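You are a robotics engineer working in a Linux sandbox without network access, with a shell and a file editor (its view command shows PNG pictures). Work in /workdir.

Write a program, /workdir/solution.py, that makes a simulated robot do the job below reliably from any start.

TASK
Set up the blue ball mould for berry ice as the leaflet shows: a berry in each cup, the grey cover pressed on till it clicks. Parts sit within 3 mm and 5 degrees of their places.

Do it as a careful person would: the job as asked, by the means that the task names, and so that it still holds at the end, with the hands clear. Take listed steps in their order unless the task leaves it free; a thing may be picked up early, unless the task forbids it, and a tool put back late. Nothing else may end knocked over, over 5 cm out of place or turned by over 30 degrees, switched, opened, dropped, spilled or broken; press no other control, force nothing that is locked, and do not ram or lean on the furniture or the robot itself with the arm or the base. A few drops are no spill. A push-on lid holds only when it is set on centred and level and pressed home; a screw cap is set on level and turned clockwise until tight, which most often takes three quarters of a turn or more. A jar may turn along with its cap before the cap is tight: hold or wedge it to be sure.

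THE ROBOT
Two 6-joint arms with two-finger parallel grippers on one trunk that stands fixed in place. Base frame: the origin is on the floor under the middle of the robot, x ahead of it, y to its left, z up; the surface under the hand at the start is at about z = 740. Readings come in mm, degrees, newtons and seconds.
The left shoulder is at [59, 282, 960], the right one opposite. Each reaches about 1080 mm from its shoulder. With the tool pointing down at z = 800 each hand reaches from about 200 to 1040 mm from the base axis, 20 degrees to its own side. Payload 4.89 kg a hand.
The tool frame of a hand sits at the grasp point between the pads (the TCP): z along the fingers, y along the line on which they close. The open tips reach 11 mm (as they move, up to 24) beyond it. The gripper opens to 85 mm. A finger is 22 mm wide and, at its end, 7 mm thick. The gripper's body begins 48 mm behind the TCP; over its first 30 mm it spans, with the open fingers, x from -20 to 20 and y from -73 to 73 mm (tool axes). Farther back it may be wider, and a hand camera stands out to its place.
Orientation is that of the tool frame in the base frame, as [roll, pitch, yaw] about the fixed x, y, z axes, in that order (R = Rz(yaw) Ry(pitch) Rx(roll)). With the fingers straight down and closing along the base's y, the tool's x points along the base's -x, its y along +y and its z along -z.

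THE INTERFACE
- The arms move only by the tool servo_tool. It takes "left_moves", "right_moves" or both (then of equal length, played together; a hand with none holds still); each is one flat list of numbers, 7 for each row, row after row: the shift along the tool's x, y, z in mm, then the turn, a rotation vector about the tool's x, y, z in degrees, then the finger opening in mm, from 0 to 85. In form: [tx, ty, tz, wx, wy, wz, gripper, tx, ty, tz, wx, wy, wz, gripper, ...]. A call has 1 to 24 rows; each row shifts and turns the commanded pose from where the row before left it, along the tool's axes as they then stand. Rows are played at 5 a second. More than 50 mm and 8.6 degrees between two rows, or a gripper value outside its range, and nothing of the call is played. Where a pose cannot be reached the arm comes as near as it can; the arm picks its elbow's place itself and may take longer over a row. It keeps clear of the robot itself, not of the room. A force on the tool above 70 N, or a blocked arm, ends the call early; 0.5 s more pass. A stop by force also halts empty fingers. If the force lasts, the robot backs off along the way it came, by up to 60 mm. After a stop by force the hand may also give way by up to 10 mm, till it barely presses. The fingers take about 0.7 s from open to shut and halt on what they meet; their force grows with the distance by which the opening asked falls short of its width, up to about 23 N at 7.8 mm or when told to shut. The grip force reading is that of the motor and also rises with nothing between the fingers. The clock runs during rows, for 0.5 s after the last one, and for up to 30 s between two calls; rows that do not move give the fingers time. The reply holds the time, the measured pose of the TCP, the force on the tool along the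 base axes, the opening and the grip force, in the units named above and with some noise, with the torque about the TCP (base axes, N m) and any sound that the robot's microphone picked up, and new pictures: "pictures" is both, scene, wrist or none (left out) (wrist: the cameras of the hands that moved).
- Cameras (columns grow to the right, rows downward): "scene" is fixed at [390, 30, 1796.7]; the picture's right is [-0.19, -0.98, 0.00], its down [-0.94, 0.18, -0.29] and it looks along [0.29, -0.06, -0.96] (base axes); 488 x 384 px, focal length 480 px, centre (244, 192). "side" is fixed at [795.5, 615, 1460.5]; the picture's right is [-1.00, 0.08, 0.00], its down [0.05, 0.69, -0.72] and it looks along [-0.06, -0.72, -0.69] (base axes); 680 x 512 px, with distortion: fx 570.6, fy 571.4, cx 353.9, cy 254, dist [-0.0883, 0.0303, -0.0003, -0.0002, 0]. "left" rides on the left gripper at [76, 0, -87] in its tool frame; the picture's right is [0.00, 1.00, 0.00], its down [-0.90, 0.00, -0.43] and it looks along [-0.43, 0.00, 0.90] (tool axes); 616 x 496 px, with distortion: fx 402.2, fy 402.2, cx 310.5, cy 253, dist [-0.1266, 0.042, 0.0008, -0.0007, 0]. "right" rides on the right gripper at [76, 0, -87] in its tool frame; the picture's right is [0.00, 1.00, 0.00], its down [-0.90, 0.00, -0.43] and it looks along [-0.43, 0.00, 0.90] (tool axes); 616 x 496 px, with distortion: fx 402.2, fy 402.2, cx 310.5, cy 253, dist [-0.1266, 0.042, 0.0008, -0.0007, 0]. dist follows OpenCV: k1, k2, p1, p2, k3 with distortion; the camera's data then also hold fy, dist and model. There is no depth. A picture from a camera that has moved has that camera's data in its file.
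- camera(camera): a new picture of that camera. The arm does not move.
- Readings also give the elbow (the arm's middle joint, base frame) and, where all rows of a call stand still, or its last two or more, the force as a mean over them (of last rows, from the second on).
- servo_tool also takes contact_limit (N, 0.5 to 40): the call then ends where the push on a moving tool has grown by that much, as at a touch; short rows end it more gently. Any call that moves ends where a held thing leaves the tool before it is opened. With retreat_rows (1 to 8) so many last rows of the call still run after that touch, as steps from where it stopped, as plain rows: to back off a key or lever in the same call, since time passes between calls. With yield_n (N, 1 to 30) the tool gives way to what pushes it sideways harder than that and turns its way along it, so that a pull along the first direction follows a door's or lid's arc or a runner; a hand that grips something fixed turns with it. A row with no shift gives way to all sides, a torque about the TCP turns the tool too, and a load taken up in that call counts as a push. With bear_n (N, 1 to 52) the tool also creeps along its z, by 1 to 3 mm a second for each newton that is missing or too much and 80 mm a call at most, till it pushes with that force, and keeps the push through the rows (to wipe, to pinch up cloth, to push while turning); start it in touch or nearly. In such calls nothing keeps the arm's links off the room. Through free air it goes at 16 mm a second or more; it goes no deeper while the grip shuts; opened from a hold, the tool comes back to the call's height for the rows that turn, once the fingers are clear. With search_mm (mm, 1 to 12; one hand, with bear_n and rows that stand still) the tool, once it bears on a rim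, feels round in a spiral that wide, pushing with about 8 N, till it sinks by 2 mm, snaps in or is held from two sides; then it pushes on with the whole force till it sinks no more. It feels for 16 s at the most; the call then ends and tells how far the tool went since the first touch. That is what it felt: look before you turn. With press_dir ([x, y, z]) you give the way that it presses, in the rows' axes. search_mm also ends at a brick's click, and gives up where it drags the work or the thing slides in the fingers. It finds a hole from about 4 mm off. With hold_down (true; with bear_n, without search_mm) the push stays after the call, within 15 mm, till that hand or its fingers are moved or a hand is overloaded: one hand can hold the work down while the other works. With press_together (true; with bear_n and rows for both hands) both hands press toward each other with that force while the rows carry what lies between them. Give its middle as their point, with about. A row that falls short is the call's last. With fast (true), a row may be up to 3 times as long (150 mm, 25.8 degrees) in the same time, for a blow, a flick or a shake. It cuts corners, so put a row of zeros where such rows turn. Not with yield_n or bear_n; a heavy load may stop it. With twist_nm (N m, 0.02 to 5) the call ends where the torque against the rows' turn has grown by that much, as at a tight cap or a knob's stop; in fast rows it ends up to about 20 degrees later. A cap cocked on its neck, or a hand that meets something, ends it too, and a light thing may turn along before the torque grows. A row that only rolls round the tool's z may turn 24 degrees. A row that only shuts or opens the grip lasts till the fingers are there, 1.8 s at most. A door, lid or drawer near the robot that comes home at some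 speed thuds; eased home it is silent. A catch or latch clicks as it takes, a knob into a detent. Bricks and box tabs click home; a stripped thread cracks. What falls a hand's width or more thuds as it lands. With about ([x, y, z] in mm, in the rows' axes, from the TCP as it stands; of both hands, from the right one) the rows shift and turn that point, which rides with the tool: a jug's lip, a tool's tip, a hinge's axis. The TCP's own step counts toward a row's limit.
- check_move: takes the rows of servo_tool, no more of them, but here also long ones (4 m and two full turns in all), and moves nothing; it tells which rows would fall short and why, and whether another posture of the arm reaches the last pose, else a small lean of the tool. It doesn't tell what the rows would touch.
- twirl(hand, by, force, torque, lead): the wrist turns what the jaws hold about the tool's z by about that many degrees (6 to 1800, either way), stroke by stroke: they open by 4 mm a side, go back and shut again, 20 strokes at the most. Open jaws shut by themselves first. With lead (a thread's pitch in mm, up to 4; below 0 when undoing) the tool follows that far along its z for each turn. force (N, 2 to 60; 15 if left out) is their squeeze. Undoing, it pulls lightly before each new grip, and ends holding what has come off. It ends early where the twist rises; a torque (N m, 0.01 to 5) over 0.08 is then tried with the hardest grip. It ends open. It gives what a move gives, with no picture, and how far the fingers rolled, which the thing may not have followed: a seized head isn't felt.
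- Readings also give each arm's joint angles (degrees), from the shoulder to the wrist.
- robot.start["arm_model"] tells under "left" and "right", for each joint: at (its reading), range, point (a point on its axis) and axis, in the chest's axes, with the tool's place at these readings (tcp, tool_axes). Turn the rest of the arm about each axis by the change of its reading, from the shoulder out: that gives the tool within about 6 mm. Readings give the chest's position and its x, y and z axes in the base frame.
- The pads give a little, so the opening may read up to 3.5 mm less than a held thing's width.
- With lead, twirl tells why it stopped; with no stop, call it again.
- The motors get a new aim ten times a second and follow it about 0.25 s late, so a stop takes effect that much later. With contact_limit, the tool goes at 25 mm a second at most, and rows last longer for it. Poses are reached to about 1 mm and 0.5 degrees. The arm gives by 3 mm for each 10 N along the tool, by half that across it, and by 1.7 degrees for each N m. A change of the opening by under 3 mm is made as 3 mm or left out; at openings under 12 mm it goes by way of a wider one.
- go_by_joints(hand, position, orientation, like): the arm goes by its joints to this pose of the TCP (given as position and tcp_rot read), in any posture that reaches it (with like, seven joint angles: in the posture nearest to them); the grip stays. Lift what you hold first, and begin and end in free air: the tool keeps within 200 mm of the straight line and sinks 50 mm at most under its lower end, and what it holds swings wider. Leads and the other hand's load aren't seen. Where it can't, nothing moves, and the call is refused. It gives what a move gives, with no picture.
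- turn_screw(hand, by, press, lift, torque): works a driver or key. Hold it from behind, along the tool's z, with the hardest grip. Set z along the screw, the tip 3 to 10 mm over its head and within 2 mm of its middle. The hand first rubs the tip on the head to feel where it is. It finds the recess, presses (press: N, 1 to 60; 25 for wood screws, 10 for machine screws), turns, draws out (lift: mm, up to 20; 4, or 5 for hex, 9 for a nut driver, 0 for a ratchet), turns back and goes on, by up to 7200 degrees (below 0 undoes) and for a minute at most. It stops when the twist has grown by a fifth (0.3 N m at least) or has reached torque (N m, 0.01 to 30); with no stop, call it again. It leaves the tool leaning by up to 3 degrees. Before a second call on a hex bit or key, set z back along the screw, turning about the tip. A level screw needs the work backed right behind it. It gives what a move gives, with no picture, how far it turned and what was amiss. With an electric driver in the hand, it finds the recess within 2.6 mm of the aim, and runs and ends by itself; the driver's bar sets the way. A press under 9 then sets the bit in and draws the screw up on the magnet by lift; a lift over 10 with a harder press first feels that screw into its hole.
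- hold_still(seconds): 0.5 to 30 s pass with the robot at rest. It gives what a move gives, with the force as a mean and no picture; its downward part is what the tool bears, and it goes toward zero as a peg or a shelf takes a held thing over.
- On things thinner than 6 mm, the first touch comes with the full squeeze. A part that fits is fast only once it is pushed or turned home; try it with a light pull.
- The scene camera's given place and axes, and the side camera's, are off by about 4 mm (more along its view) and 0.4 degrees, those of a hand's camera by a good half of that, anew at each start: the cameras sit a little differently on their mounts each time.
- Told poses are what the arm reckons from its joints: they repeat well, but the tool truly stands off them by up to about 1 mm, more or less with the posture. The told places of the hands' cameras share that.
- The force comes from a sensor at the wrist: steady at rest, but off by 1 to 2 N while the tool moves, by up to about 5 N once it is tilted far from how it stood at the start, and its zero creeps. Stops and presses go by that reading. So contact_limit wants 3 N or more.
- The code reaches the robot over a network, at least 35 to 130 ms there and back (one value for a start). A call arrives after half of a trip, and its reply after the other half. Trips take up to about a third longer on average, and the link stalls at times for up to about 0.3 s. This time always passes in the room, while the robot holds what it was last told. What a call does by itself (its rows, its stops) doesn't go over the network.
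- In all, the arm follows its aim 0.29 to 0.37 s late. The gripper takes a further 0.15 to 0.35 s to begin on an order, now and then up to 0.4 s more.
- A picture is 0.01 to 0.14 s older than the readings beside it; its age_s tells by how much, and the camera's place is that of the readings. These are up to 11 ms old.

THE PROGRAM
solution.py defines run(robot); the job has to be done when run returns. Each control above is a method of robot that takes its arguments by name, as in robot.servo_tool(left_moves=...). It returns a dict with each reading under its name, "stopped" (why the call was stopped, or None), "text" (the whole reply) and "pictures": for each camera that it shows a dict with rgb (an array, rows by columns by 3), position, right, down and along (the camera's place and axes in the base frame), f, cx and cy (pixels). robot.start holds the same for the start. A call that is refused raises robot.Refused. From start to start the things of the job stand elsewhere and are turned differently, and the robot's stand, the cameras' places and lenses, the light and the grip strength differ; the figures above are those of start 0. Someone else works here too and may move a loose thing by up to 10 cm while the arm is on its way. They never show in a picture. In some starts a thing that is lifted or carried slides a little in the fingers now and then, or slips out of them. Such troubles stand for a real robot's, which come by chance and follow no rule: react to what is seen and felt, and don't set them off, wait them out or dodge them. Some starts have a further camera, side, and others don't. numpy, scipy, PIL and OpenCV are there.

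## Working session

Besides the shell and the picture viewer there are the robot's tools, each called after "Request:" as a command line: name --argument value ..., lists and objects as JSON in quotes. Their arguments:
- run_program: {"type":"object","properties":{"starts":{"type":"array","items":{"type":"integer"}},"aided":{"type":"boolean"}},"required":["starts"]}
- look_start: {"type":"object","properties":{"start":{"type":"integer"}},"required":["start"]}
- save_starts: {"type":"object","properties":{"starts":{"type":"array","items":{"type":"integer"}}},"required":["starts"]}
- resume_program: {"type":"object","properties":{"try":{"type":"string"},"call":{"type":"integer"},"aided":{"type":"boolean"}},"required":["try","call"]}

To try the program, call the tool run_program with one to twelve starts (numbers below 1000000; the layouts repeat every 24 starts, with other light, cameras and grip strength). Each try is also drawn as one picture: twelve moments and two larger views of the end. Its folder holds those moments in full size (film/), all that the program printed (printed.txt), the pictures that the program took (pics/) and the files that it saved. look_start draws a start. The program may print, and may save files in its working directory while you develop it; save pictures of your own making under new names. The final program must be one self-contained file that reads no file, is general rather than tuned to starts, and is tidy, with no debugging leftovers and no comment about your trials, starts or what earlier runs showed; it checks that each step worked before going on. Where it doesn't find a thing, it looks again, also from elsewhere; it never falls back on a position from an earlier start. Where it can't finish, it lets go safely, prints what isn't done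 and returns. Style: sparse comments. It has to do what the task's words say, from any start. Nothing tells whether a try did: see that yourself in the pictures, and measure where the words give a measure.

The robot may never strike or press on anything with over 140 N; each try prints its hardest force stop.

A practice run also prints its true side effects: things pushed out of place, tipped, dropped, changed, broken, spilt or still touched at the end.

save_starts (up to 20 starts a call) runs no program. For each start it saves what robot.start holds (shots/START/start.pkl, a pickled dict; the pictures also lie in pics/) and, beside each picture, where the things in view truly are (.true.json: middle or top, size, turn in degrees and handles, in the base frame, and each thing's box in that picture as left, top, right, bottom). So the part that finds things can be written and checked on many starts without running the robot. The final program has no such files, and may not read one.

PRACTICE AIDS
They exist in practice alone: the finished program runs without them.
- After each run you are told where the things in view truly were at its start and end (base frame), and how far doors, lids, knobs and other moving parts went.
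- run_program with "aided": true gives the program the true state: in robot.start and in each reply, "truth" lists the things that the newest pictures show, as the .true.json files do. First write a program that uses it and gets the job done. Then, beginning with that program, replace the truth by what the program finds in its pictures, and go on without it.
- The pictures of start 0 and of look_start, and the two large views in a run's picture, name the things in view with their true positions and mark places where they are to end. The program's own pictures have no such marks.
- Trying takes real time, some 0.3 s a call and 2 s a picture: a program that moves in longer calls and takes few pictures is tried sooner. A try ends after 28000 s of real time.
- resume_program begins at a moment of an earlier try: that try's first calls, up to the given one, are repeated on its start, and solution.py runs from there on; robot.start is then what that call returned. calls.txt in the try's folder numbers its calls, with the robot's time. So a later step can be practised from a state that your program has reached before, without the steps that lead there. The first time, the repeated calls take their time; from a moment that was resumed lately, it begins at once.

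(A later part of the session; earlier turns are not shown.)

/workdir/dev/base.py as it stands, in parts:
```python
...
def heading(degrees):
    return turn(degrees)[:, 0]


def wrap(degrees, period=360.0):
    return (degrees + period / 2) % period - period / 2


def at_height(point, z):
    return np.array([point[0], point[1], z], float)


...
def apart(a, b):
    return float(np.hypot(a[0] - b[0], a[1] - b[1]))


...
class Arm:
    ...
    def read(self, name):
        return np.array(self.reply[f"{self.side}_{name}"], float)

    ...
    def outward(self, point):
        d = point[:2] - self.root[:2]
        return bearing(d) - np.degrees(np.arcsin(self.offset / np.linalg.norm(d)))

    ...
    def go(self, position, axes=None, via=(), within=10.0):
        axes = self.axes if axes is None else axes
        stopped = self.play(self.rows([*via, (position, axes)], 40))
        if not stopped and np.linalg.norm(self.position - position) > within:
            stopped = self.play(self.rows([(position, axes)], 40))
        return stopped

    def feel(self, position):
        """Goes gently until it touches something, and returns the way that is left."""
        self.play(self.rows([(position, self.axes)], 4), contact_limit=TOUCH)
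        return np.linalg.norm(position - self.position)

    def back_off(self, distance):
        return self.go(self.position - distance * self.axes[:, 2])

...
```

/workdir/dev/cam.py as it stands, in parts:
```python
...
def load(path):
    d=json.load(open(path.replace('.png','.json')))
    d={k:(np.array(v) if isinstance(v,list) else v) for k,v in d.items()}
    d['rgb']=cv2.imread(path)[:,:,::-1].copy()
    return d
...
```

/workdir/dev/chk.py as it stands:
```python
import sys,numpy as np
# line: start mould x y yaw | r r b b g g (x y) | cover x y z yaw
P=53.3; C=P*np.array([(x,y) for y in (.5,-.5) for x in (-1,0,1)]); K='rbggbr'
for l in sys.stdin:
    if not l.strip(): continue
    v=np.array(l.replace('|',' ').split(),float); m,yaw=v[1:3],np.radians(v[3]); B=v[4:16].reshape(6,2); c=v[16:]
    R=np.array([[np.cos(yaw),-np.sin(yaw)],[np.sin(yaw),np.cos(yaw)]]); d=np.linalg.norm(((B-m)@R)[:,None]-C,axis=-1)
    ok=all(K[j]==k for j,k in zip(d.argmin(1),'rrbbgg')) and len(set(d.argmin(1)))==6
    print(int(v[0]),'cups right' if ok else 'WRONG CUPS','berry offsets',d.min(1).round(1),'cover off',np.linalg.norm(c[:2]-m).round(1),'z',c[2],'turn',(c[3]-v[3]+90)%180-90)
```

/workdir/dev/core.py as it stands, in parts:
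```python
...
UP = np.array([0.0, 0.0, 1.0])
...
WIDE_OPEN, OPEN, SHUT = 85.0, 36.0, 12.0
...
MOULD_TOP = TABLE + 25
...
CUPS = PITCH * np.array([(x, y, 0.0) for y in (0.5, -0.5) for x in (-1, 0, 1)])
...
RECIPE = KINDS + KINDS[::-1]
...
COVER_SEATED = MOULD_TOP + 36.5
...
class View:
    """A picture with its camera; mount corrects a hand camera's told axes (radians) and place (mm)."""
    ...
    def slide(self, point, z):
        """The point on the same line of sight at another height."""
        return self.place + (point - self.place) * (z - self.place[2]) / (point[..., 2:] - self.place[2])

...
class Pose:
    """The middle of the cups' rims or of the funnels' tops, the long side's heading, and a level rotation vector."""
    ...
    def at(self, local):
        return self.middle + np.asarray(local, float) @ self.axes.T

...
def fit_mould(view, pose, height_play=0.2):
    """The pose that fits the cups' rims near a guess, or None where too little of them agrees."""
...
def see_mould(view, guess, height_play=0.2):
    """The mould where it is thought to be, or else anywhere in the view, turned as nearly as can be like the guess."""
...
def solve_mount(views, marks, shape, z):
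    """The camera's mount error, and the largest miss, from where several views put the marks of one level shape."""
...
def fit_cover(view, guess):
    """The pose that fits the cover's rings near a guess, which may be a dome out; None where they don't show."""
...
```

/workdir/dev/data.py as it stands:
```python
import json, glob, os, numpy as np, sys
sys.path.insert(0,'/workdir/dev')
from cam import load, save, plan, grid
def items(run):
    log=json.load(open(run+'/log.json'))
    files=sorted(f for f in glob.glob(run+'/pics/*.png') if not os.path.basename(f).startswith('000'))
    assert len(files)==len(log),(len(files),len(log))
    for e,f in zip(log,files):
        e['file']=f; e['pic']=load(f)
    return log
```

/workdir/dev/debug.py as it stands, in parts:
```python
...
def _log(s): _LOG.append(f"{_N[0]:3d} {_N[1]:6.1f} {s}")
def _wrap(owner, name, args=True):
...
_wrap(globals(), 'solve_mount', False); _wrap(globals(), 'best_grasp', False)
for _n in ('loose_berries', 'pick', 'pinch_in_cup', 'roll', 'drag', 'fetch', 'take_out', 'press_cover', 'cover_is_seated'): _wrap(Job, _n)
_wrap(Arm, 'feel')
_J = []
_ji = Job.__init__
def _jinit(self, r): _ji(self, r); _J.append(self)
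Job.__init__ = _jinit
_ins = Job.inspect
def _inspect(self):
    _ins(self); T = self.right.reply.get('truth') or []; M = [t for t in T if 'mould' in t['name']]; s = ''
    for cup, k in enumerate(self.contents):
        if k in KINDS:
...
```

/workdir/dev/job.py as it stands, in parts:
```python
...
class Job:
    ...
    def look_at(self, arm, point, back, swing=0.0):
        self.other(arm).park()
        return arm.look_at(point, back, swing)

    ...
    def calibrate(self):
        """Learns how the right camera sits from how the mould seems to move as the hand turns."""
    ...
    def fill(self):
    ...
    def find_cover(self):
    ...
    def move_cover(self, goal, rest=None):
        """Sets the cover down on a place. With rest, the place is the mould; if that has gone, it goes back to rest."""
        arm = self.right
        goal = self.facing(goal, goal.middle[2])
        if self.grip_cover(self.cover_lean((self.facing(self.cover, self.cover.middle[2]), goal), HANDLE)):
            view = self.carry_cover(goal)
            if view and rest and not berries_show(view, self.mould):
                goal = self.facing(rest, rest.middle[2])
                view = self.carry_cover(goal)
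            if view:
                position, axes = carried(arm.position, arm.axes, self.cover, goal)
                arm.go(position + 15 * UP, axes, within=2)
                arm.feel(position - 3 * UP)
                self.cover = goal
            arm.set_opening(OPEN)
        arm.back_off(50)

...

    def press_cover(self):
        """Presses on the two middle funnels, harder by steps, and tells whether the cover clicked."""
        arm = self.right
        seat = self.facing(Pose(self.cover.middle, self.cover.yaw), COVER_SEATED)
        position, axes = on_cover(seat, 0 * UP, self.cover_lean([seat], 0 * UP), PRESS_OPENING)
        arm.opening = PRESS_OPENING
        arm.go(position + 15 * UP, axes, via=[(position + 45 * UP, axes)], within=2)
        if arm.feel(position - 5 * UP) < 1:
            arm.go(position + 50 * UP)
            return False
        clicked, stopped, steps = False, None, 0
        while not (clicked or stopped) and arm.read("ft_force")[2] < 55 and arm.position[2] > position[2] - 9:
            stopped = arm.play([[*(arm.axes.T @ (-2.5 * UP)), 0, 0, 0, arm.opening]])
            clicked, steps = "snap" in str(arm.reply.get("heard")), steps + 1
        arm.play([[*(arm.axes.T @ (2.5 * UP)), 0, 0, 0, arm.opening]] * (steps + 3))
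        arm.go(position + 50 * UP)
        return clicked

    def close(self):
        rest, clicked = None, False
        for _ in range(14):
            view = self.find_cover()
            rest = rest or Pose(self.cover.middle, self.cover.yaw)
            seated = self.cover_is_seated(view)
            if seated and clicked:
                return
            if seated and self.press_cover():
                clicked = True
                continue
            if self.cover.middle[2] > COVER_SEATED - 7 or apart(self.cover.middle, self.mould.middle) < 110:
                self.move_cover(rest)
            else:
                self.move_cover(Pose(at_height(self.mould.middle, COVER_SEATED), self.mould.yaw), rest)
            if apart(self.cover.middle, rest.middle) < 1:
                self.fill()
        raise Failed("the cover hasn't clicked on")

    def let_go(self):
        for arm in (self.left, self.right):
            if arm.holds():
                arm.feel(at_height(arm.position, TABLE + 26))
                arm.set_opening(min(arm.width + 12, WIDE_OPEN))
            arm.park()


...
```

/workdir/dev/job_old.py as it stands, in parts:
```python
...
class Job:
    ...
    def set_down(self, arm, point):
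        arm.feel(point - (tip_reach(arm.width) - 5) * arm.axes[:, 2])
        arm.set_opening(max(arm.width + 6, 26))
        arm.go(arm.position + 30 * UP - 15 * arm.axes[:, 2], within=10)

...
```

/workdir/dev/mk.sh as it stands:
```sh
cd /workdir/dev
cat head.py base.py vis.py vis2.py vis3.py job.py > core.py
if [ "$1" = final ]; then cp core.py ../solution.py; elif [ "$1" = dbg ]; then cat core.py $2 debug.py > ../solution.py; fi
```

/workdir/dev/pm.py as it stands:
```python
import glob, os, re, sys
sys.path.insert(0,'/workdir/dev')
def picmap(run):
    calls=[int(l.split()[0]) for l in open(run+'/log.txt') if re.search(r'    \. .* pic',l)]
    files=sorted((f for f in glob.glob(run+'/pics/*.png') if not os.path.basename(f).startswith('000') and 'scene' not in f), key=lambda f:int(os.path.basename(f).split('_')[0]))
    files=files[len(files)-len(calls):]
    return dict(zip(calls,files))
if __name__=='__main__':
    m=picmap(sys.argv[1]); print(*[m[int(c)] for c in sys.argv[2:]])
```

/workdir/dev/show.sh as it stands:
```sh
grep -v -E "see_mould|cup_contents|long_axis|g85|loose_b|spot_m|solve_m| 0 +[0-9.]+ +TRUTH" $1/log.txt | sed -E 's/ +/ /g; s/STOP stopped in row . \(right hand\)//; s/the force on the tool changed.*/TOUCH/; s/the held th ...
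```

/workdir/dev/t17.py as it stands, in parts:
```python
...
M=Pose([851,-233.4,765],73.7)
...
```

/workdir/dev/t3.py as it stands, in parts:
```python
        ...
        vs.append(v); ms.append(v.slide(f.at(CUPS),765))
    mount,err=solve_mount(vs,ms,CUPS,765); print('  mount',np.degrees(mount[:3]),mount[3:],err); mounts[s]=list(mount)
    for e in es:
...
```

```bash
cd /workdir && python3 - <<'E'
def sub(p,a,b):
    s=open(p).read(); assert s.count(a)==1,(p,a); open(p,'w').write(s.replace(a,b))
sub('dev/base.py','''    def back_off(self, distance):''','''    def set_down(self, position):
        """Feels on till it gets no further, since a graze can stop it in mid air."""
        left = np.inf
        for _ in range(6):
            before, left = left, self.feel(position)
            if before - left < 0.5:
                break

    def back_off(self, distance):''')
sub('dev/job.py','''                arm.feel(position - 3 * UP)
''','''                arm.set_down(position - 3 * UP)
''')
sub('dev/job.py','''    def press_cover(self):''','''    def berries_stayed(self, view):
        """Looks through the seated cover, at a slant to see past the funnels, and notes any berry that was jolted."""
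        middle = view.slide(self.cover.middle, COVER_SEATED + 1)
        mould = Pose(at_height(middle, MOULD_TOP), self.mould.yaw + wrap(self.cover.yaw - self.mould.yaw, 180))
        views = [view, self.look_at(self.right, middle - 80 * heading(self.right.outward(middle)), 100)]
        stayed = True
        for cup, rim in enumerate(mould.at(CUPS)):
            offsets = [berry_offset(view, mould, cup, RECIPE[cup]) for view in views
                       if view and 0.42 < apart(rim, view.place) / (view.place[2] - rim[2]) < 0.8]
            if offsets and np.linalg.norm(offsets, axis=1).min() > 3.8:
                self.offsets[cup], stayed = offsets[0], False
        return stayed

    def press_cover(self):''')
sub('dev/job.py','''        for _ in range(14):
            view = self.find_cover()''','''        for attempt in range(14):
            view = self.find_cover()''')
sub('dev/job.py','''            if seated and clicked:
                return
            if seated and self.press_cover():''','''            stayed = seated and self.berries_stayed(view)
            if seated and clicked:
                return
            if seated and (stayed or attempt > 4) and self.press_cover():''')
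sub('dev/debug.py',"'press_cover', 'cover_is_seated'): _wrap(Job, _n)","""'press_cover', 'cover_is_seated'): _wrap(Job, _n)
_bs = Job.berries_stayed
def _stayed(self, view):
    global berry_offset
    f, seen = berry_offset, []
    def g(v, m, c, k):
        o = f(v, m, c, k); seen.append(f"{c}{k[0]}@{apart(m.at(CUPS[c]), v.place) / (v.place[2] - 765):.2f} {(o - before[c])[:2]}={np.linalg.norm(o):.1f}"); return o
    berry_offset, before = g, self.offsets.copy()
    r = _bs(self, view); berry_offset = f; _log(f"STAYED {r} " + ' | '.join(seen)); return r
Job.berries_stayed = _stayed""")
E
cat > dev/x18.py <<'E'


def run(robot):
    job = Job(robot)
    job.right.opening = min(job.right.width, 85)
    plain = Arm.set_down
    def once(self, position):
        Arm.set_down = plain
        self.go(position + (-1, 0.5, 12.5), within=1)
    Arm.set_down = once
    job.calibrate(); job.fill(); job.close(); job.let_go()
    print(np.linalg.norm(job.offsets, axis=1))
E
sh dev/mk.sh dbg x18.py; python3 -c "import solution"
```

```text
(no output)
```

Request:
resume_program --try "044_start134" --call 160 --aided true

```text
start 134: the program ran to its end; ended at 455 s after 96 calls; force stops 0; side effects: none; picture: runs/049_start134/film.png
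truly, at the start (base frame, mm): blue ball mould middle [676.0, -149.0, 753.0], turned -139.0 degrees; frozen raspberry middle [687.0, 134.0, 759.0], turned 107.0 degrees; frozen raspberry middle [820.0, 149.0, 759.0], turned -149.0 degrees; frozen blackberry middle [641.0, 132.0, 758.0], turned -62.0 degrees; frozen blackberry middle [777.0, 65.0, 758.0], turned 166.0 degrees; frozen gooseberry middle [681.0, 20.0, 752.0], turned -176.0 degrees; frozen gooseberry middle [771.0, 258.0, 760.0], turned -162.0 degrees; grey dome cover middle [756.0, -427.0, 767.0], turned -99.0 degrees; white berry board middle [736.0, 166.0, 745.0], turned -86.0 degrees; green cover board middle [756.0, -427.0, 745.0], turned -99.0 degrees
truly, at the end (base frame, mm): blue ball mould middle [676.0, -146.0, 753.0], turned -138.0 degrees; frozen raspberry middle [733.0, -130.0, 755.0], turned 85.0 degrees; frozen raspberry middle [619.0, -161.0, 755.0], turned -152.0 degrees; frozen blackberry middle [695.0, -165.0, 754.0], turned -77.0 degrees; frozen blackberry middle [659.0, -126.0, 753.0], turned 93.0 degrees; frozen gooseberry middle [698.0, -90.0, 756.0], turned 175.0 degrees; frozen gooseberry middle [655.0, -200.0, 756.0], turned 165.0 degrees; grey dome cover middle [676.0, -146.0, 780.0], turned 41.0 degrees; green cover board middle [756.0, -427.0, 745.0], turned -99.0 degrees
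[0.5 0.3 0.8 1.1 1.5 1. ]
nudges [0, 0, 0, 0, 0, 0] events 86:HEARD snap 87:LEFTg30
```

```bash
cd /workdir && grep -E "INSPECT|STAYED|feel|press_cover|is_seated" runs/049_start134/log.txt | sed -E 's/ +/ /g' | cut -c1-300
```

```text
 13 304.1 INSPECT | 0r [0.1 0.5] T[-0.6 0.9]t0 | 1b [-0.1 -0.1] T[-0.2 0.2]t99 | 2g [-0.6 0.6] T[-0.8 0.5]t0 | 3g [0.9 0.5] T[-0.2 0.5]t0 | 4b [1.3 0.3] T[1.2 0.8]t82 | 5r [-0.8 -0.6] T[-1.4 0.1]t0
 26 334.5 cover_is_seated(,V26) -> False
 30 343.6 feel(right,[ 782.5 -430.6 800.5]) -> 0.30
 41 361.8 cover_is_seated(,V41) -> False
 45 369.8 feel(right,[ 654.6 -120.5 816.3]) -> 0.49
 50 380.8 feel(right,[ 782.5 -432.2 797.4]) -> 6.01
 51 381.9 feel(right,[ 782.5 -432.2 797.4]) -> 5.59
 55 389.0 INSPECT | 0r [0.1 0.5] T[-0.6 0.9]t0 | 1b [-0.3 -0. ] T[-0.2 0.2]t99 | 2g [-0.6 0.5] T[-0.8 0.5]t0 | 3g [0.9 0.5] T[-0.2 0.5]t0 | 4b [1.4 0.7] T[1.2 0.8]t82 | 5r [-0.8 -0.6] T[-1.4 0.1]t0
 59 396.8 cover_is_seated(,V59) -> False
 63 405.9 feel(right,[ 783. -430.7 801.3]) -> 0.32
 68 416.9 feel(right,[ 656.8 -127.4 813.7]) -> 5.02
 69 417.9 feel(right,[ 656.8 -127.4 813.7]) -> 4.77
 75 426.5 cover_is_seated(,V75) -> True
 77 429.7 STAYED True 0r@0.43 [-0. -0.8]=0.3 | 1b@0.65 [0.2 0.7]=0.7 | 2g@0.53 [-0.4 0. ]=1.1 | 3g@0.59 [ 0.2 -0.3]=1.1 | 4b@0.77 [-0. -0.1]=1.5 | 5r@0.60 [-0.3 0.3]=1.2
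 79 433.1 feel(right,[ 676.2 -145.1 819.7]) -> 5.21
 88 442.7 press_cover() -> True
 92 448.4 cover_is_seated(,V92) -> True
 94 451.5 STAYED True 0r@0.43 [ 0.2 -0.6]=0.3 | 1b@0.65 [0.3 1. ]=1.0 | 2g@0.53 [0.2 0.1]=0.7 | 3g@0.59 [ 0.3 -0.1]=1.3 | 4b@0.77 [0.9 0.1]=2.4 | 5r@0.60 [0.1 0.2]=0.8
```

```bash
cd /workdir && cat > dev/t42.py <<'E'
from t3 import *
import glob
F=sorted(f for f in glob.glob('runs/049_start134/pics/*_right.png'))
print(F[:7])
E
python3 dev/t42.py; grep -E "solve_mount|    \. .* pic" runs/049_start134/log.txt | head -7 | cut -c1-150
cat > dev/x19.py <<'E'


def run(robot):
    job = Job(robot)
    job.right.opening = OPEN
    job.right.mount = np.array(MOUNT)
    job.mould = Pose((676, -146, 765), 42)
    find, move = Job.find_cover, Job.move_cover
    def find_once(self):
        Job.find_cover = find; self.cover = Pose((756, -427, 787), -99)
    def move_once(self, goal, rest=None):
        Job.move_cover = move; self.cover = goal
    Job.find_cover, Job.move_cover = find_once, move_once
    job.close(); job.let_go()
    print(np.linalg.norm(job.offsets, axis=1))
E
python3 - <<'E'
import sys; sys.path.insert(0,'/workdir/dev')
from t3 import *
import glob
from pm import picmap
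m=picmap('runs/049_start134'); ks=sorted(m)[:6]; print(ks)
L=open('runs/049_start134/log.txt').read().split('\n')
n=[int(l.split()[0]) for l in L if 'solve_mount' in l][0]
ks=[k for k in sorted(m) if k<=n][-4:]
vs=[View(load(m[k])) for k in ks]; G=Pose((676,-146,765),42)
marks=[v.slide(fit_mould(v,see_mould(v,G,20),20).at(CUPS),765) for v in vs]
mount,miss=solve_mount(vs,marks,CUPS,765); print(mount,miss)
s=open('dev/x19.py').read().replace('MOUNT',repr([float(x) for x in mount])); open('dev/x19.py','w').write(s)
E
sh dev/mk.sh dbg x19.py
```

```text
['runs/049_start134/pics/195_right.png', 'runs/049_start134/pics/200_right.png', 'runs/049_start134/pics/202_right.png', 'runs/049_start134/pics/205_right.png', 'runs/049_start134/pics/207_right.png', 'runs/049_start134/pics/209_right.png', 'runs/049_start134/pics/214_right.png']
  5  289.3     . r n1 g85 [ 668.2 -142.4  923.7] w85.1 gf0 F[-0.2  0.1  0.3] pic
  7  293.2     . r n1 g85 [ 674.6 -147.6  864.9] w85.1 gf0 F[0.  0.3 0.3] pic
  9  298.5     . r n1 g85 [ 674.6 -147.5  864.9] w85.1 gf0 F[0.  0.1 0.6] pic
 11  302.0     . r n1 g85 [ 673.7 -147.   864.7] w85.1 gf0 F[0.2 0.3 0.3] pic
 11  302.0 solve_mount() -> [[ 0.  -0.   0.   1.   0.2  6.2],0.18]
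 13  304.1     . r n1 g85 [ 673.6 -146.9  924.8] w85.1 gf0 F[-0.4  0.2  0.1] pic
 18  316.5     . r n1 g85 [924.5  -5.4 962.2] w85.1 gf0 F[-0.4  0.8 -0.8] pic
[5, 7, 9, 11, 13, 18]
[ 0.01 -0.    0.    0.99  0.24  6.24] 0.17710343877188944
```

Request:
resume_program --try "044_start134" --call 171 --aided true

```text
start 134: the program ran to its end; ended at 543 s after 162 calls; force stops 0; side effects: none; picture: runs/050_start134/film.png
truly, at the start (base frame, mm): blue ball mould middle [676.0, -149.0, 753.0], turned -139.0 degrees; frozen raspberry middle [687.0, 134.0, 759.0], turned 107.0 degrees; frozen raspberry middle [820.0, 149.0, 759.0], turned -149.0 degrees; frozen blackberry middle [641.0, 132.0, 758.0], turned -62.0 degrees; frozen blackberry middle [777.0, 65.0, 758.0], turned 166.0 degrees; frozen gooseberry middle [681.0, 20.0, 752.0], turned -176.0 degrees; frozen gooseberry middle [771.0, 258.0, 760.0], turned -162.0 degrees; grey dome cover middle [756.0, -427.0, 767.0], turned -99.0 degrees; white berry board middle [736.0, 166.0, 745.0], turned -86.0 degrees; green cover board middle [756.0, -427.0, 745.0], turned -99.0 degrees
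truly, at the end (base frame, mm): blue ball mould middle [678.0, -146.0, 753.0], turned -138.0 degrees; grey dome cover middle [678.0, -146.0, 780.0], turned 42.0 degrees; green cover board middle [756.0, -427.0, 745.0], turned -99.0 degrees
[1.1 1.8 1.9 0.6 0.8 1.7]
nudges [0, 3, 0, 1, 3, 1] events 12:LEFTg12 52:LEFTg12 117:LEFTg12 152:HEARD snap 153:LEFTg30
```

```bash
cd /workdir && grep -E "INSPECT|STAYED|press_cover|is_seated|drag|pinch|roll" runs/050_start134/log.txt | sed -E 's/ +/ /g' | cut -c1-260
```

```text
 0 300.0 cover_is_seated(,None) -> False
 4 306.6 cover_is_seated(,V4) -> True
 6 309.9 STAYED False 0r@0.43 [0.5 0.4]=0.7 | 1b@0.65 [4.1 4.8]=6.3 | 2g@0.53 [-1. 1.3]=1.6 | 3g@0.60 [-3. 4.]=4.9 | 4b@0.77 [-3.4 5.7]=6.7 | 5r@0.60 [-4.2 3.7]=5.6
 17 331.3 INSPECT | 0r [ 1.1 -0.3] T[ 0.4 -0.1]t0 | 1b [2.2 4.2] T[2.8 4.2]t99 | 2g [-1.4 1.5] T[-0.8 1.5]t0 | 3g [-2.8 3.8] T[-3.2 3.5]t0 | 4b [-4.3 4.4] T[-4.8 3.8]t99 | 5r [-4.3 4.3] T[-5.4 4.1]t0
 26 343.8 pinch_in_cup(,5) -> True
 33 352.4 INSPECT | 0r [ 1. -0.2] T[ 1.4 -0.1]t0 | 1b [2.2 4.1] T[2.8 4.2]t99 | 2g [-1.4 1.6] T[-0.8 1.5]t0 | 3g [-2.8 3.7] T[-3.2 3.5]t0 | 4b [-4.4 4.3] T[-4.8 3.8]t99 | 5r [-0.8 1.7] T[-0.4 1.1]t0
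 39 361.9 roll(,1,[-0.1 -1. 0. ]) -> None
 42 366.3 INSPECT | 0r [ 1. -0.3] T[ 1.4 -0.1]t0 | 1b [ 3.5 -1.9] T[ 3.8 -1.8]t99 | 2g [-1.4 1.6] T[-0.8 1.5]t0 | 3g [-2.8 3.7] T[-3.2 3.5]t0 | 4b [-4.3 4.4] T[-4.8 3.8]t99 | 5r [-0.8 1.7] T[-0.4 1.1]t0
 52 378.5 pinch_in_cup(,1) -> False
 55 382.0 INSPECT | 0r [ 1. -0.5] T[ 1.4 -0.1]t0 | 1b [ 3.7 -1.7] T[ 3.8 -0.8]t99 | 2g [-1.5 1.4] T[-0.8 1.5]t0 | 3g [-2.8 3.7] T[-3.2 4.5]t0 | 4b [-4.3 4.2] T[-4.8 3.8]t99 | 5r [-0.8 1.6] T[-0.4 2.1]t0
 61 391.2 drag(,1) -> None
 64 394.9 INSPECT | 0r [ 1.1 -0.5] T[ 1.4 -0.1]t0 | 1b [-0.6 -1.4] T[ 0.8 -1.8]t82 | 2g [-1.4 1.4] T[-0.8 1.5]t0 | 3g [-2.8 3.6] T[-3.2 4.5]t0 | 4b [-4.1 4.2] T[-4.8 3.8]t99 | 5r [-0.7 1.5] T[-0.4 2.1]t0
 70 405.2 roll(,4,[ 0.2 -1. -0. ]) -> None
 73 410.1 INSPECT | 0r [ 1.1 -0.5] T[ 1.4 -0.1]t0 | 1b [-0.4 -1.5] T[ 0.8 -1.8]t82 | 2g [-1.4 1.3] T[-0.8 1.5]t0 | 3g [-2.7 3.7] T[-3.2 4.5]t0 | 4b [-4. -2.] T[-3.8 -2.2]t99 | 5r [-0.8 1.5] T[-0.4 2.1]t0
 82 421.5 pinch_in_cup(,4) -> False
 84 424.2 INSPECT | 0r [ 1.1 -0.6] T[ 1.4 -0.1]t0 | 1b [-0.5 -1.6] T[ 0.8 -0.8]t82 | 2g [-1.4 1.3] T[-0.8 1.5]t0 | 3g [-2.7 3.6] T[-3.2 4.5]t0 | 4b [-4. -1.8] T[-3.8 -2.2]t99 | 5r [-0.8 1.5] T[-0.4 2.1]t0
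 90 434.2 drag(,4) -> None
 93 438.7 INSPECT | 0r [ 1. -0.6] T[ 0.4 -0.1]t0 | 1b [-0.6 -1.6] T[-0.2 -0.8]t82 | 2g [-1.5 1.2] T[-1.8 1.5]t0 | 3g [-2.9 3.6] T[-4.2 4.5]t0 | 4b [-0.4 -0.6] T[-0.8 -0.2]t82 | 5r [-1. 1.4] T[-1.4 2.1]t0
100 449.5 pinch_in_cup(,3) -> True
107 458.4 INSPECT | 0r [ 1. -0.6] T[ 0.4 -0.1]t0 | 1b [-0.6 -1.7] T[-0.2 -0.8]t82 | 2g [-1.5 1.2] T[-1.8 1.5]t0 | 3g [0.5 0.2] T[-0.2 0.5]t0 | 4b [-0.4 -0.7] T[-0.8 -0.2]t82 | 5r [-1. 1.3] T[-1.4 2.1]t0
111 464.6 cover_is_seated(,V111) -> False
124 486.2 cover_is_seated(,V124) -> False
141 515.4 cover_is_seated(,V141) -> True
143 518.5 STAYED True 0r@0.43 [-0.5 -0.1]=0.8 | 1b@0.65 [0.3 0.9]=0.8 | 2g@0.53 [ 0.5 -0.1]=1.5 | 3g@0.59 [-0.1 -0.1]=0.4 | 4b@0.77 [0.2 0.5]=0.3 | 5r@0.60 [ 0.2 -0. ]=1.5
154 530.9 press_cover() -> True
158 536.6 cover_is_seated(,V158) -> True
160 539.7 STAYED True 0r@0.42 [-0.3 0.1]=0.8 | 1b@0.64 [0.7 1. ]=0.6 | 2g@0.53 [0.4 0.1]=1.7 | 3g@0.59 [0.1 0.4]=0.9 | 4b@0.76 [0.6 1.5]=0.8 | 5r@0.60 [0.2 0.1]=1.7
```

```bash
cd /workdir && awk '($1>=7 && $1<=15) || ($1>=112 && $1<=120)' runs/050_start134/log.txt | grep -vE "spot_c|TRUTH (frozen|berry|white|green)" | sed -E 's/ +/ /g; s/STOP stopped in row (.) \(right hand\)/row\1/; s/the force on the tool changed.*/TOUCH/' | cut -c1-220; echo; awk '($1>=31 && $1<=41)' runs/049_start134/log.txt | grep -vE "spot_c|TRUTH (frozen|berry|white|green)" | sed -E 's/ +/ /g' | cut -c1-200
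```

```text
 7 311.8 . r n6 g85 [ 661.4 -126.5 845.7] w85.1 gf0 F[-0.2 0.7 0.7]
 8 312.6 . r n1 g85 [ 661.2 -126.8 845.7] w85.1 gf0 F[-0.4 0.4 0.2] pic
 8 312.6 fit_cover(V8,P([ 678.4 -146.6 801.5],42.3,[-0.8 0.9])) -> P([ 678.2 -146.4 802. ],42.8,[0.5 1.5])
 9 314.9 . r n1 g36 [ 659.7 -126.9 835.7] w36.5 gf0 F[-0.2 0.7 0.6]
 10 316.5 . r n5 g36 [ 660.9 -126.7 815.6] w36.5 gf0 F[0.1 0.6 0.4]
 10 316.5 feel(right,[ 660.1 -126.9 815.8]) -> 0.81
 11 318.2 . r n3 g12 [ 660.9 -126.7 815.6] w21.7 gf22 F[-0.1 0.7 0.5] HELD [ 2. -25.9 33.6] t0
 12 323.1 TRUTH grey dome cover [753.0, -393.0, 769.0] yaw -82.0 tilt 1
 12 323.1 . r n22 g12 [ 781.6 -431.5 837.8] w12.3 gf0 F[-0.2 0.6 0.4] STOP stopped in row 22 (right hand): the held thing left the tool; the commanded pose is now the measured one
 13 323.9 . r n1 g12 [ 781.6 -431.6 837.9] w12.3 gf0 F[ 0. 0.8 -0.1] pic
 14 325.8 . r n3 g36 [ 781.6 -431.6 837.9] w36.5 gf0 F[-0.1 0.7 -0.2]
 15 326.8 . r n2 g36 [ 780.9 -431.6 888.2] w36.5 gf0 F[0.5 0.5 0.2]
112 468.4 . r n11 g85 [ 779.5 -389.8 833.5] w85.1 gf0 F[-0.2 0.3 1. ]
113 469.3 . r n1 g85 [ 779.3 -389.9 833.3] w85.1 gf0 F[-0.2 0.3 0.7] pic
113 469.3 fit_cover(V113,P([ 752.8 -393. 789.5],-82.2,[0.8 0.3])) -> P([ 752.9 -393. 788.9],-82.0,[ 1.3 -0.3])
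114 471.7 . r n1 g36 [ 778.9 -388.6 822.4] w35.9 gf0 F[-0.3 0.6 0.6]
115 473.3 . r n5 g36 [ 780.1 -389.4 803.3] w35.9 gf0 F[0.6 0.2 0.4]
115 473.3 feel(right,[ 779.2 -389.3 802.7]) -> 1.06
116 474.9 . r n3 g12 [ 780. -389.3 803.2] w21.7 gf24 F[0.3 0.1 0.6] HELD [ 0.2 -27.3 33.2] t1
117 477.4 TRUTH grey dome cover [737.0, -314.0, 770.0] yaw -47.0 tilt 7
117 477.4 . r n20 g12 [ 732.8 -266.2 838.2] w12.0 gf0 F[0.2 0.5 0.2] STOP stopped in row 10 (right hand): the held thing left the tool; the commanded pose is now the measured one
118 478.3 . r n1 g12 [ 732.8 -266. 838.4] w12.0 gf0 F[0.3 0.2 0.6] pic
119 479.9 . r n3 g36 [ 732.8 -266. 838.4] w35.9 gf0 F[0.5 0.2 0.5]
120 481.0 . r n2 g36 [ 732.8 -266.2 888. ] w35.9 gf0 F[ 0.3 0.4 -0.6]

 31 345.2 . r n3 g12 [ 782.2 -430.8 800.6] w21.7 gf23 F[0. 0.2 0.4] HELD [ -0.1 -26.5 32.6] t0
 32 350.3 TRUTH grey dome cover [677.0, -143.0, 803.0] yaw 42.0 tilt 3
 32 350.3 . r n22 g12 [ 659.4 -124.7 837.8] w21.7 gf23 F[ 0.5 0.4 -0.4] HELD [ -0.7 -25.4 34.8] t3
 33 351.1 . r n1 g12 [ 659.6 -125. 837.9] w21.7 gf24 F[ 0.7 0.5 -0.5] HELD [ -0.1 -25.8 34.9] t3 pic
 33 351.1 fit_cover(V33,P([ 677.1 -144.7 824. ],42.0,[0. 0.])) -> P([ 677.6 -143.9 823. ],41.3,[1.1 1.1])
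 33 351.1 cup_contents(V33,P([ 676.2 -145. 765. ],41.9,[0. 0.])) -> [None,blackberry,None,gooseberry,blackberry,None]
 33 351.1 berries_show(V33,P([ 676.2 -145. 765. ],41.9,[0. 0.])) -> True
 34 352.8 TRUTH grey dome cover [675.0, -145.0, 796.0] yaw 42.0 tilt 3
 34 352.8 . r n1 g12 [ 657.3 -126.5 831.1] w21.7 gf23 F[-0.1 0.8 0.3] HELD [ -0.4 -25.7 35.1] t3
 35 353.6 TRUTH grey dome cover [675.0, -144.0, 791.0] yaw 42.0 tilt 3
 35 353.6 . r n1 g12 [ 657.6 -125.3 826.5] w21.7 gf23 F[-0.1 0.8 -0.4] HELD [ -0. -25.6 35.5] t3
 36 355.3 TRUTH grey dome cover [673.0, -142.0, 783.0] yaw 43.0 tilt 3
 36 355.3 . r n3 g36 [ 657.5 -125.3 826.5] w35.5 gf0 F[0.1 0.5 0.9]
 37 356.3 . r n2 g36 [ 657.5 -125.3 875.9] w35.5 gf0 F[0.1 0.6 0.1]
 38 358.0 . r n5 g85 [ 676.4 -145.6 971.5] w85.1 gf0 F[0.6 0.9 0.1]
 39 358.8 . r n1 g85 [ 676.3 -145.1 971.8] w85.1 gf0 F[0.2 0.9 0.3] pic
 39 358.8 fit_cover(V39,P([ 674.2 -140. 801.5],44.0,[0. 0.])) -> P([ 672.7 -139.9 805.6],42.6,[-2.6 0.6])
 40 361.0 . r n2 g85 [ 672.9 -140.1 901.2] w85.1 gf0 F[0.2 1. 0.8]
 41 361.8 . r n1 g85 [ 672.9 -140.1 901.5] w85.1 gf0 F[0.2 0.9 0.8] pic
 41 361.8 fit_cover(V41,P([ 673.7 -139.9 801.5],44.0,[0. 0.])) -> P([ 672.8 -139.7 803. ],43.3,[-1.7 -0.8])
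 41 361.8 cover_is_seated(,V41) -> False
```

```bash
cd /workdir && python3 - <<'E'
def sub(p,a,b):
    s=open(p).read(); assert s.count(a)==1,(p,a); open(p,'w').write(s.replace(a,b))
sub('dev/job.py','''            if offsets and np.linalg.norm(offsets, axis=1).min() > 3.8:
''','''            if offsets and all(np.linalg.norm(seen) > 3.3 and apart(seen, self.offsets[cup]) > 2.5 for seen in offsets):
''')
sub('dev/job.py','''        rest, clicked = None, False
        for attempt in range(14):''','''        rest, clicked, jolts = None, False, 0
        for _ in range(18):''')
sub('dev/job.py','''            stayed = seated and self.berries_stayed(view)
            if seated and clicked:
                return
            if seated and (stayed or attempt > 4) and self.press_cover():''','''            jolted = seated and not self.berries_stayed(view)
            jolts += jolted
            if seated and clicked:
                return
            if seated and (not jolted or jolts > 2) and self.press_cover():''')
E
sh dev/mk.sh final; awk 'length>120' solution.py; python3 -c "import solution"; sed -n '/def berries_stayed/,/def press_cover/p;/def close(/,/def let_go/p' solution.py
```

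```text
    def berries_stayed(self, view):
        """Looks through the seated cover, at a slant to see past the funnels, and notes any berry that was jolted."""
        middle = view.slide(self.cover.middle, COVER_SEATED + 1)
        mould = Pose(at_height(middle, MOULD_TOP), self.mould.yaw + wrap(self.cover.yaw - self.mould.yaw, 180))
        views = [view, self.look_at(self.right, middle - 80 * heading(self.right.outward(middle)), 100)]
        stayed = True
        for cup, rim in enumerate(mould.at(CUPS)):
            offsets = [berry_offset(view, mould, cup, RECIPE[cup]) for view in views
                       if view and 0.42 < apart(rim, view.place) / (view.place[2] - rim[2]) < 0.8]
            if offsets and all(np.linalg.norm(seen) > 3.3 and apart(seen, self.offsets[cup]) > 2.5 for seen in offsets):
                self.offsets[cup], stayed = offsets[0], False
        return stayed

    def press_cover(self):
    def close(self):
        rest, clicked, jolts = None, False, 0
        for _ in range(18):
            view = self.find_cover()
            rest = rest or Pose(self.cover.middle, self.cover.yaw)
            seated = self.cover_is_seated(view)
            jolted = seated and not self.berries_stayed(view)
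            jolts += jolted
            if seated and clicked:
                return
            if seated and (not jolted or jolts > 2) and self.press_cover():
                clicked = True
                continue
            if self.cover.middle[2] > COVER_SEATED - 7 or apart(self.cover.middle, self.mould.middle) < 110:
                self.move_cover(rest)
            else:
                self.move_cover(Pose(at_height(self.mould.middle, COVER_SEATED), self.mould.yaw), rest)
            if apart(self.cover.middle, rest.middle) < 1:
                self.fill()
        raise Failed("the cover hasn't clicked on")

    def let_go(self):
```

Request:
run_program --starts '[136,137,138,139,140,141]'

```text
start 136: the program ran to its end; ended at 515 s after 292 calls; force stops 0; side effects: none; picture: runs/051_start136/film.png
truly, at the start (base frame, mm): blue ball mould middle [909.0, -167.0, 753.0], turned 132.0 degrees; frozen raspberry middle [883.0, 85.0, 759.0], turned -130.0 degrees; frozen raspberry middle [710.0, 3.0, 751.0], turned 96.0 degrees; frozen blackberry middle [980.0, 87.0, 750.0], turned 157.0 degrees; frozen blackberry middle [769.0, 46.0, 758.0], turned 49.0 degrees; frozen gooseberry middle [789.0, 207.0, 760.0], turned 158.0 degrees; frozen gooseberry middle [929.0, 103.0, 760.0], turned 41.0 degrees; grey dome cover middle [852.0, -510.0, 767.0], turned 15.0 degrees; white berry board middle [845.0, 100.0, 745.0], turned -90.0 degrees
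truly, at the end (base frame, mm): blue ball mould middle [911.0, -168.0, 753.0], turned 132.0 degrees; frozen raspberry middle [928.0, -224.0, 755.0], turned -143.0 degrees; frozen raspberry middle [896.0, -112.0, 755.0], turned 91.0 degrees; frozen blackberry middle [891.0, -186.0, 753.0], turned 90.0 degrees; frozen blackberry middle [932.0, -149.0, 753.0], turned 103.0 degrees; frozen gooseberry middle [857.0, -145.0, 756.0], turned 134.0 degrees; frozen gooseberry middle [967.0, -189.0, 756.0], turned 5.0 degrees; grey dome cover middle [911.0, -168.0, 780.0], turned -48.0 degrees
The cover has clicked on. Each cup holds its berry, at most 1.1 mm off its middle.

start 137: the program ran to its end; ended at 525 s after 284 calls; force stops 0; side effects: none; picture: runs/051_start137/film.png
truly, at the start (base frame, mm): blue ball mould middle [803.0, -213.0, 753.0], turned -102.0 degrees; frozen raspberry middle [786.0, -21.0, 759.0], turned -137.0 degrees; frozen raspberry middle [919.0, 43.0, 751.0], turned 59.0 degrees; frozen blackberry middle [695.0, 30.0, 758.0], turned -57.0 degrees; frozen blackberry middle [673.0, 160.0, 758.0], turned 141.0 degrees; frozen gooseberry middle [849.0, 135.0, 760.0], turned 88.0 degrees; frozen gooseberry middle [673.0, 75.0, 760.0], turned 162.0 degrees; grey dome cover middle [820.0, -527.0, 767.0], turned -78.0 degrees; white berry board middle [759.0, 78.0, 745.0], turned -83.0 degrees
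truly, at the end (base frame, mm): blue ball mould middle [802.0, -214.0, 753.0], turned -102.0 degrees; frozen raspberry middle [766.0, -260.0, 755.0], turned -153.0 degrees; frozen raspberry middle [839.0, -169.0, 755.0], turned 44.0 degrees; frozen blackberry middle [776.0, -210.0, 753.0], turned -84.0 degrees; frozen blackberry middle [828.0, -221.0, 753.0], turned 92.0 degrees; frozen gooseberry middle [817.0, -272.0, 756.0], turned 57.0 degrees; frozen gooseberry middle [788.0, -157.0, 756.0], turned 151.0 degrees; grey dome cover middle [802.0, -214.0, 780.0], turned 78.0 degrees
The cover has clicked on. Each cup holds its berry, at most 3.8 mm off its middle.
Not done: a berry didn't come within 3 mm of its place.

start 138: the program ran to its end; ended at 411 s after 239 calls; force stops 0; side effects: none; picture: runs/051_start138/film.png
truly, at the start (base frame, mm): blue ball mould middle [743.0, -217.0, 753.0], turned 165.0 degrees; frozen raspberry middle [610.0, -76.0, 751.0], turned -21.0 degrees; frozen raspberry middle [828.0, 103.0, 759.0], turned -45.0 degrees; frozen blackberry middle [673.0, 75.0, 758.0], turned -178.0 degrees; frozen blackberry middle [824.0, -97.0, 750.0], turned 132.0 degrees; frozen gooseberry middle [639.0, 192.0, 751.0], turned -8.0 degrees; frozen gooseberry middle [650.0, -31.0, 760.0], turned 7.0 degrees; grey dome cover middle [743.0, -501.0, 767.0], turned 105.0 degrees; white berry board middle [745.0, 50.0, 745.0], turned -90.0 degrees; green cover board middle [728.0, -490.0, 745.0], turned -63.0 degrees
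truly, at the end (base frame, mm): blue ball mould middle [743.0, -220.0, 753.0], turned 165.0 degrees; frozen raspberry middle [699.0, -181.0, 755.0], turned -27.0 degrees; frozen raspberry middle [787.0, -259.0, 755.0], turned -69.0 degrees; frozen blackberry middle [737.0, -246.0, 753.0], turned 84.0 degrees; frozen blackberry middle [749.0, -196.0, 753.0], turned 102.0 degrees; frozen gooseberry middle [686.0, -231.0, 754.0], turned -7.0 degrees; frozen gooseberry middle [800.0, -209.0, 756.0], turned -5.0 degrees; grey dome cover middle [743.0, -220.0, 780.0], turned 166.0 degrees; green cover board middle [728.0, -490.0, 745.0], turned -63.0 degrees
The cover has clicked on. Each cup holds its berry, at most 1.8 mm off its middle.

start 139: the program ran to its end; ended at 629 s after 356 calls; force stops 0; side effects: none; picture: runs/051_start139/film.png
truly, at the start (base frame, mm): blue ball mould middle [699.0, -166.0, 753.0], turned 73.0 degrees; frozen raspberry middle [769.0, 161.0, 759.0], turned -111.0 degrees; frozen raspberry middle [849.0, 185.0, 759.0], turned 59.0 degrees; frozen blackberry middle [750.0, 71.0, 758.0], turned 16.0 degrees; frozen blackberry middle [837.0, 134.0, 758.0], turned -13.0 degrees; frozen gooseberry middle [820.0, 297.0, 751.0], turned 1.0 degrees; frozen gooseberry middle [613.0, 90.0, 752.0], turned -115.0 degrees; grey dome cover middle [736.0, -395.0, 767.0], turned -7.0 degrees; green cover board middle [712.0, -433.0, 745.0], turned -108.0 degrees; white berry board middle [758.0, 145.0, 745.0], turned -85.0 degrees
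truly, at the end (base frame, mm): blue ball mould middle [702.0, -171.0, 753.0], turned 73.0 degrees; frozen raspberry middle [661.0, -213.0, 755.0], turned -138.0 degrees; frozen raspberry middle [743.0, -128.0, 755.0], turned 37.0 degrees; frozen blackberry middle [676.0, -163.0, 753.0], turned -78.0 degrees; frozen blackberry middle [727.0, -178.0, 753.0], turned -85.0 degrees; frozen gooseberry middle [711.0, -229.0, 754.0], turned 21.0 degrees; frozen gooseberry middle [692.0, -112.0, 756.0], turned -129.0 degrees; grey dome cover middle [701.0, -171.0, 780.0], turned 73.0 degrees; green cover board middle [712.0, -433.0, 745.0], turned -108.0 degrees
The cover has clicked on. Each cup holds its berry, at most 4.7 mm off its middle.
Not done: a berry didn't come within 3 mm of its place.

start 140: the program ran to its end; ended at 380 s after 225 calls; force stops 0; side effects: none; picture: runs/051_start140/film.png
truly, at the start (base frame, mm): blue ball mould middle [839.0, -194.0, 753.0], turned -174.0 degrees; frozen raspberry middle [719.0, 79.0, 751.0], turned -152.0 degrees; frozen raspberry middle [803.0, 143.0, 759.0], turned 78.0 degrees; frozen blackberry middle [774.0, 32.0, 758.0], turned 154.0 degrees; frozen blackberry middle [963.0, 243.0, 758.0], turned 133.0 degrees; frozen gooseberry middle [721.0, 168.0, 752.0], turned 59.0 degrees; frozen gooseberry middle [874.0, 177.0, 760.0], turned 141.0 degrees; grey dome cover middle [812.0, -437.0, 767.0], turned -100.0 degrees; white berry board middle [868.0, 132.0, 745.0], turned -89.0 degrees
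truly, at the end (base frame, mm): blue ball mould middle [840.0, -192.0, 753.0], turned -175.0 degrees; frozen raspberry middle [784.0, -169.0, 755.0], turned -172.0 degrees; frozen raspberry middle [894.0, -213.0, 755.0], turned 45.0 degrees; frozen blackberry middle [838.0, -164.0, 753.0], turned 94.0 degrees; frozen blackberry middle [841.0, -218.0, 753.0], turned 93.0 degrees; frozen gooseberry middle [890.0, -160.0, 756.0], turned 39.0 degrees; frozen gooseberry middle [788.0, -221.0, 756.0], turned 114.0 degrees; grey dome cover middle [840.0, -192.0, 780.0], turned 5.0 degrees
The cover has clicked on. Each cup holds its berry, at most 1.6 mm off its middle.

start 141: the program ran to its end; ended at 505 s after 276 calls; force stops 0; side effects: none; picture: runs/051_start141/film.png
truly, at the start (base frame, mm): blue ball mould middle [729.0, -180.0, 753.0], turned 12.0 degrees; frozen raspberry middle [846.0, 68.0, 759.0], turned 4.0 degrees; frozen raspberry middle [664.0, 226.0, 751.0], turned -77.0 degrees; frozen blackberry middle [739.0, 56.0, 758.0], turned 51.0 degrees; frozen blackberry middle [890.0, 67.0, 758.0], turned -172.0 degrees; frozen gooseberry middle [800.0, 183.0, 760.0], turned 177.0 degrees; frozen gooseberry middle [785.0, 7.0, 760.0], turned -1.0 degrees; grey dome cover middle [836.0, -436.0, 767.0], turned -92.0 degrees; white berry board middle [802.0, 87.0, 745.0], turned -90.0 degrees; green cover board middle [836.0, -436.0, 745.0], turned -92.0 degrees
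truly, at the end (base frame, mm): blue ball mould middle [729.0, -181.0, 753.0], turned 12.0 degrees; frozen raspberry middle [673.0, -167.0, 755.0], turned -25.0 degrees; frozen raspberry middle [786.0, -196.0, 755.0], turned -104.0 degrees; frozen blackberry middle [723.0, -155.0, 753.0], turned 105.0 degrees; frozen blackberry middle [734.0, -207.0, 754.0], turned 78.0 degrees; frozen gooseberry middle [682.0, -218.0, 756.0], turned 152.0 degrees; frozen gooseberry middle [775.0, -145.0, 756.0], turned -12.0 degrees; grey dome cover middle [729.0, -181.0, 780.0], turned 12.0 degrees
The cover has clicked on. Each cup holds its berry, at most 4.7 mm off its middle.
Not done: a berry didn't come within 3 mm of its place.
```

```bash
cd /workdir && python3 dev/chk.py <<'E'
136 911 -168 132 | 928 -224 896 -112 891 -186 932 -149 857 -145 967 -189 | 911 -168 780 -48
137 802 -214 -102 | 766 -260 839 -169 776 -210 828 -221 817 -272 788 -157 | 802 -214 780 78
138 743 -220 165 | 699 -181 787 -259 737 -246 749 -196 686 -231 800 -209 | 743 -220 780 166
139 702 -171 73 | 661 -213 743 -128 676 -163 727 -178 711 -229 692 -112 | 701 -171 780 73
140 840 -192 -175 | 784 -169 894 -213 838 -164 841 -218 890 -160 788 -221 | 840 -192 780 5
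141 729 -181 12 | 673 -167 786 -196 723 -155 734 -207 682 -218 775 -145 | 729 -181 780 12
E
cat > dev/t43.py <<'E'
from t3 import *
import glob,sys,pickle,os
END={136:(911,-168,132),137:(802,-214,-102),138:(743,-220,165),139:(702,-171,73),140:(840,-192,-175),141:(729,-181,12)}
START={136:(909,-167),137:(803,-213),138:(743,-217),139:(699,-166),140:(839,-194),141:(729,-180)}
D={}
for s,(x,y,yaw) in END.items():
    r=glob.glob(f'runs/*_start{s}')[0]
    F=sorted((f for f in glob.glob(r+'/pics/*_right.png') if '/000' not in f),key=lambda f:int(os.path.basename(f).split('_')[0]))
    G=Pose((*START[s],765),yaw); vs=[]
    for f in F[:6]:
        v=View(load(f)); p=see_mould(v,G,20)
        if p: vs.append((v,p))
    vs=vs[:4]
    mount,miss=solve_mount([v for v,p in vs],[v.slide(fit_mould(v,p,20).at(CUPS),765) for v,p in vs],CUPS,765)
    D[s]=(F,mount,(x,y,yaw))
    a,b=(View(load(f),mount) for f in F[-2:])
    C=fit_cover(a,Pose((x,y,COVER_SEATED),yaw)); M=Pose(at_height(a.slide(C.middle,COVER_SEATED+1),765),C.yaw)
    print(s,round(miss,2),[os.path.basename(f)[:3] for f in F[-2:]],'mould seen-true',M.middle[:2]-(x,y))
    for v in (a,b):
        t=''
        for c,rim in enumerate(M.at(CUPS)):
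            sl=apart(rim,v.place)/(v.place[2]-765); o=berry_offset(v,M,c,RECIPE[c])
            t+=f" {c}{RECIPE[c][0]}@{sl:.2f}{'*' if .42<sl<.8 else ' '}{np.linalg.norm(o):4.1f}"
        print('   ',t)
pickle.dump(D,open('/tmp/ends.pkl','wb'))
E
python3 dev/t43.py
```

```text
136 cups right berry offsets [1.8 1.7 0.3 1.7 1.9 0.9] cover off 0.0 z 780.0 turn 0.0
137 cups right berry offsets [1.3 1.6 1.5 1.5 0.3 1.2] cover off 0.0 z 780.0 turn 0.0
138 cups right berry offsets [0.8 0.8 0.9 2.  1.7 1.7] cover off 0.0 z 780.0 turn 1.0
139 cups right berry offsets [1.2 0.2 0.6 0.9 1.2 0.3] cover off 1.0 z 780.0 turn 0.0
140 cups right berry offsets [1.2 1.7 1.5 1.4 1.1 2.5] cover off 0.0 z 780.0 turn 0.0
141 cups right berry offsets [1.9 0.7 0.5 0.5 0.4 1.3] cover off 0.0 z 780.0 turn 0.0
136 0.12 ['333', '335'] mould seen-true [-0.23 -0.06]
     0r@0.47* 2.1 1b@0.26  4.4 2g@0.17  3.9 3g@0.59* 1.7 4b@0.45* 1.5 5r@0.40  2.0
     0r@0.78* 2.8 1b@0.60* 2.4 2g@0.48* 2.9 3g@0.93  3.9 4b@0.79* 2.4 5r@0.70* 1.8
137 0.17 ['325', '327'] mould seen-true [-0.91 -0.48]
     0r@0.55* 1.5 1b@0.44* 0.6 2g@0.45* 0.3 3g@0.39  2.3 4b@0.22  7.3 5r@0.24  2.3
     0r@0.91  2.3 1b@0.81  1.8 2g@0.78* 1.5 3g@0.71* 4.0 4b@0.58* 4.3 5r@0.54* 2.9
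138 0.26 ['274', '276'] mould seen-true [-0.97 -0.89]
     0r@0.55* 0.9 1b@0.32  0.3 2g@0.08  1.1 3g@0.59* 1.7 4b@0.39  1.7 5r@0.24  1.6
     0r@0.88  2.1 1b@0.65* 1.2 2g@0.43* 1.3 3g@0.94  2.2 4b@0.73* 1.7 5r@0.54* 1.6
139 0.1 ['399', '401'] mould seen-true [ 0.   -0.45]
     0r@0.20  1.4 1b@0.24  6.5 2g@0.44* 1.4 3g@0.43* 1.4 4b@0.45* 1.7 5r@0.58* 1.1
     0r@0.51* 2.0 1b@0.59* 6.2 2g@0.75* 3.3 3g@0.74* 0.4 4b@0.80* 1.6 5r@0.92  2.3
140 0.16 ['260', '262'] mould seen-true [0.01 1.45]
     0r@0.59* 0.7 1b@0.36  2.7 2g@0.15  2.2 3g@0.59* 0.3 4b@0.37  2.1 5r@0.17  0.9
     0r@0.93  3.0 1b@0.70* 1.6 2g@0.47* 1.6 3g@0.93  2.8 4b@0.71* 2.2 5r@0.48* 1.0
141 0.25 ['314', '316'] mould seen-true [-0.82 -1.12]
     0r@0.15  2.4 1b@0.36 11.9 2g@0.58* 1.8 3g@0.17  1.9 4b@0.37  2.1 5r@0.59* 1.3
     0r@0.47* 2.0 1b@0.70* 1.9 2g@0.94  4.3 3g@0.49* 1.0 4b@0.72* 2.1 5r@0.95  3.1
```

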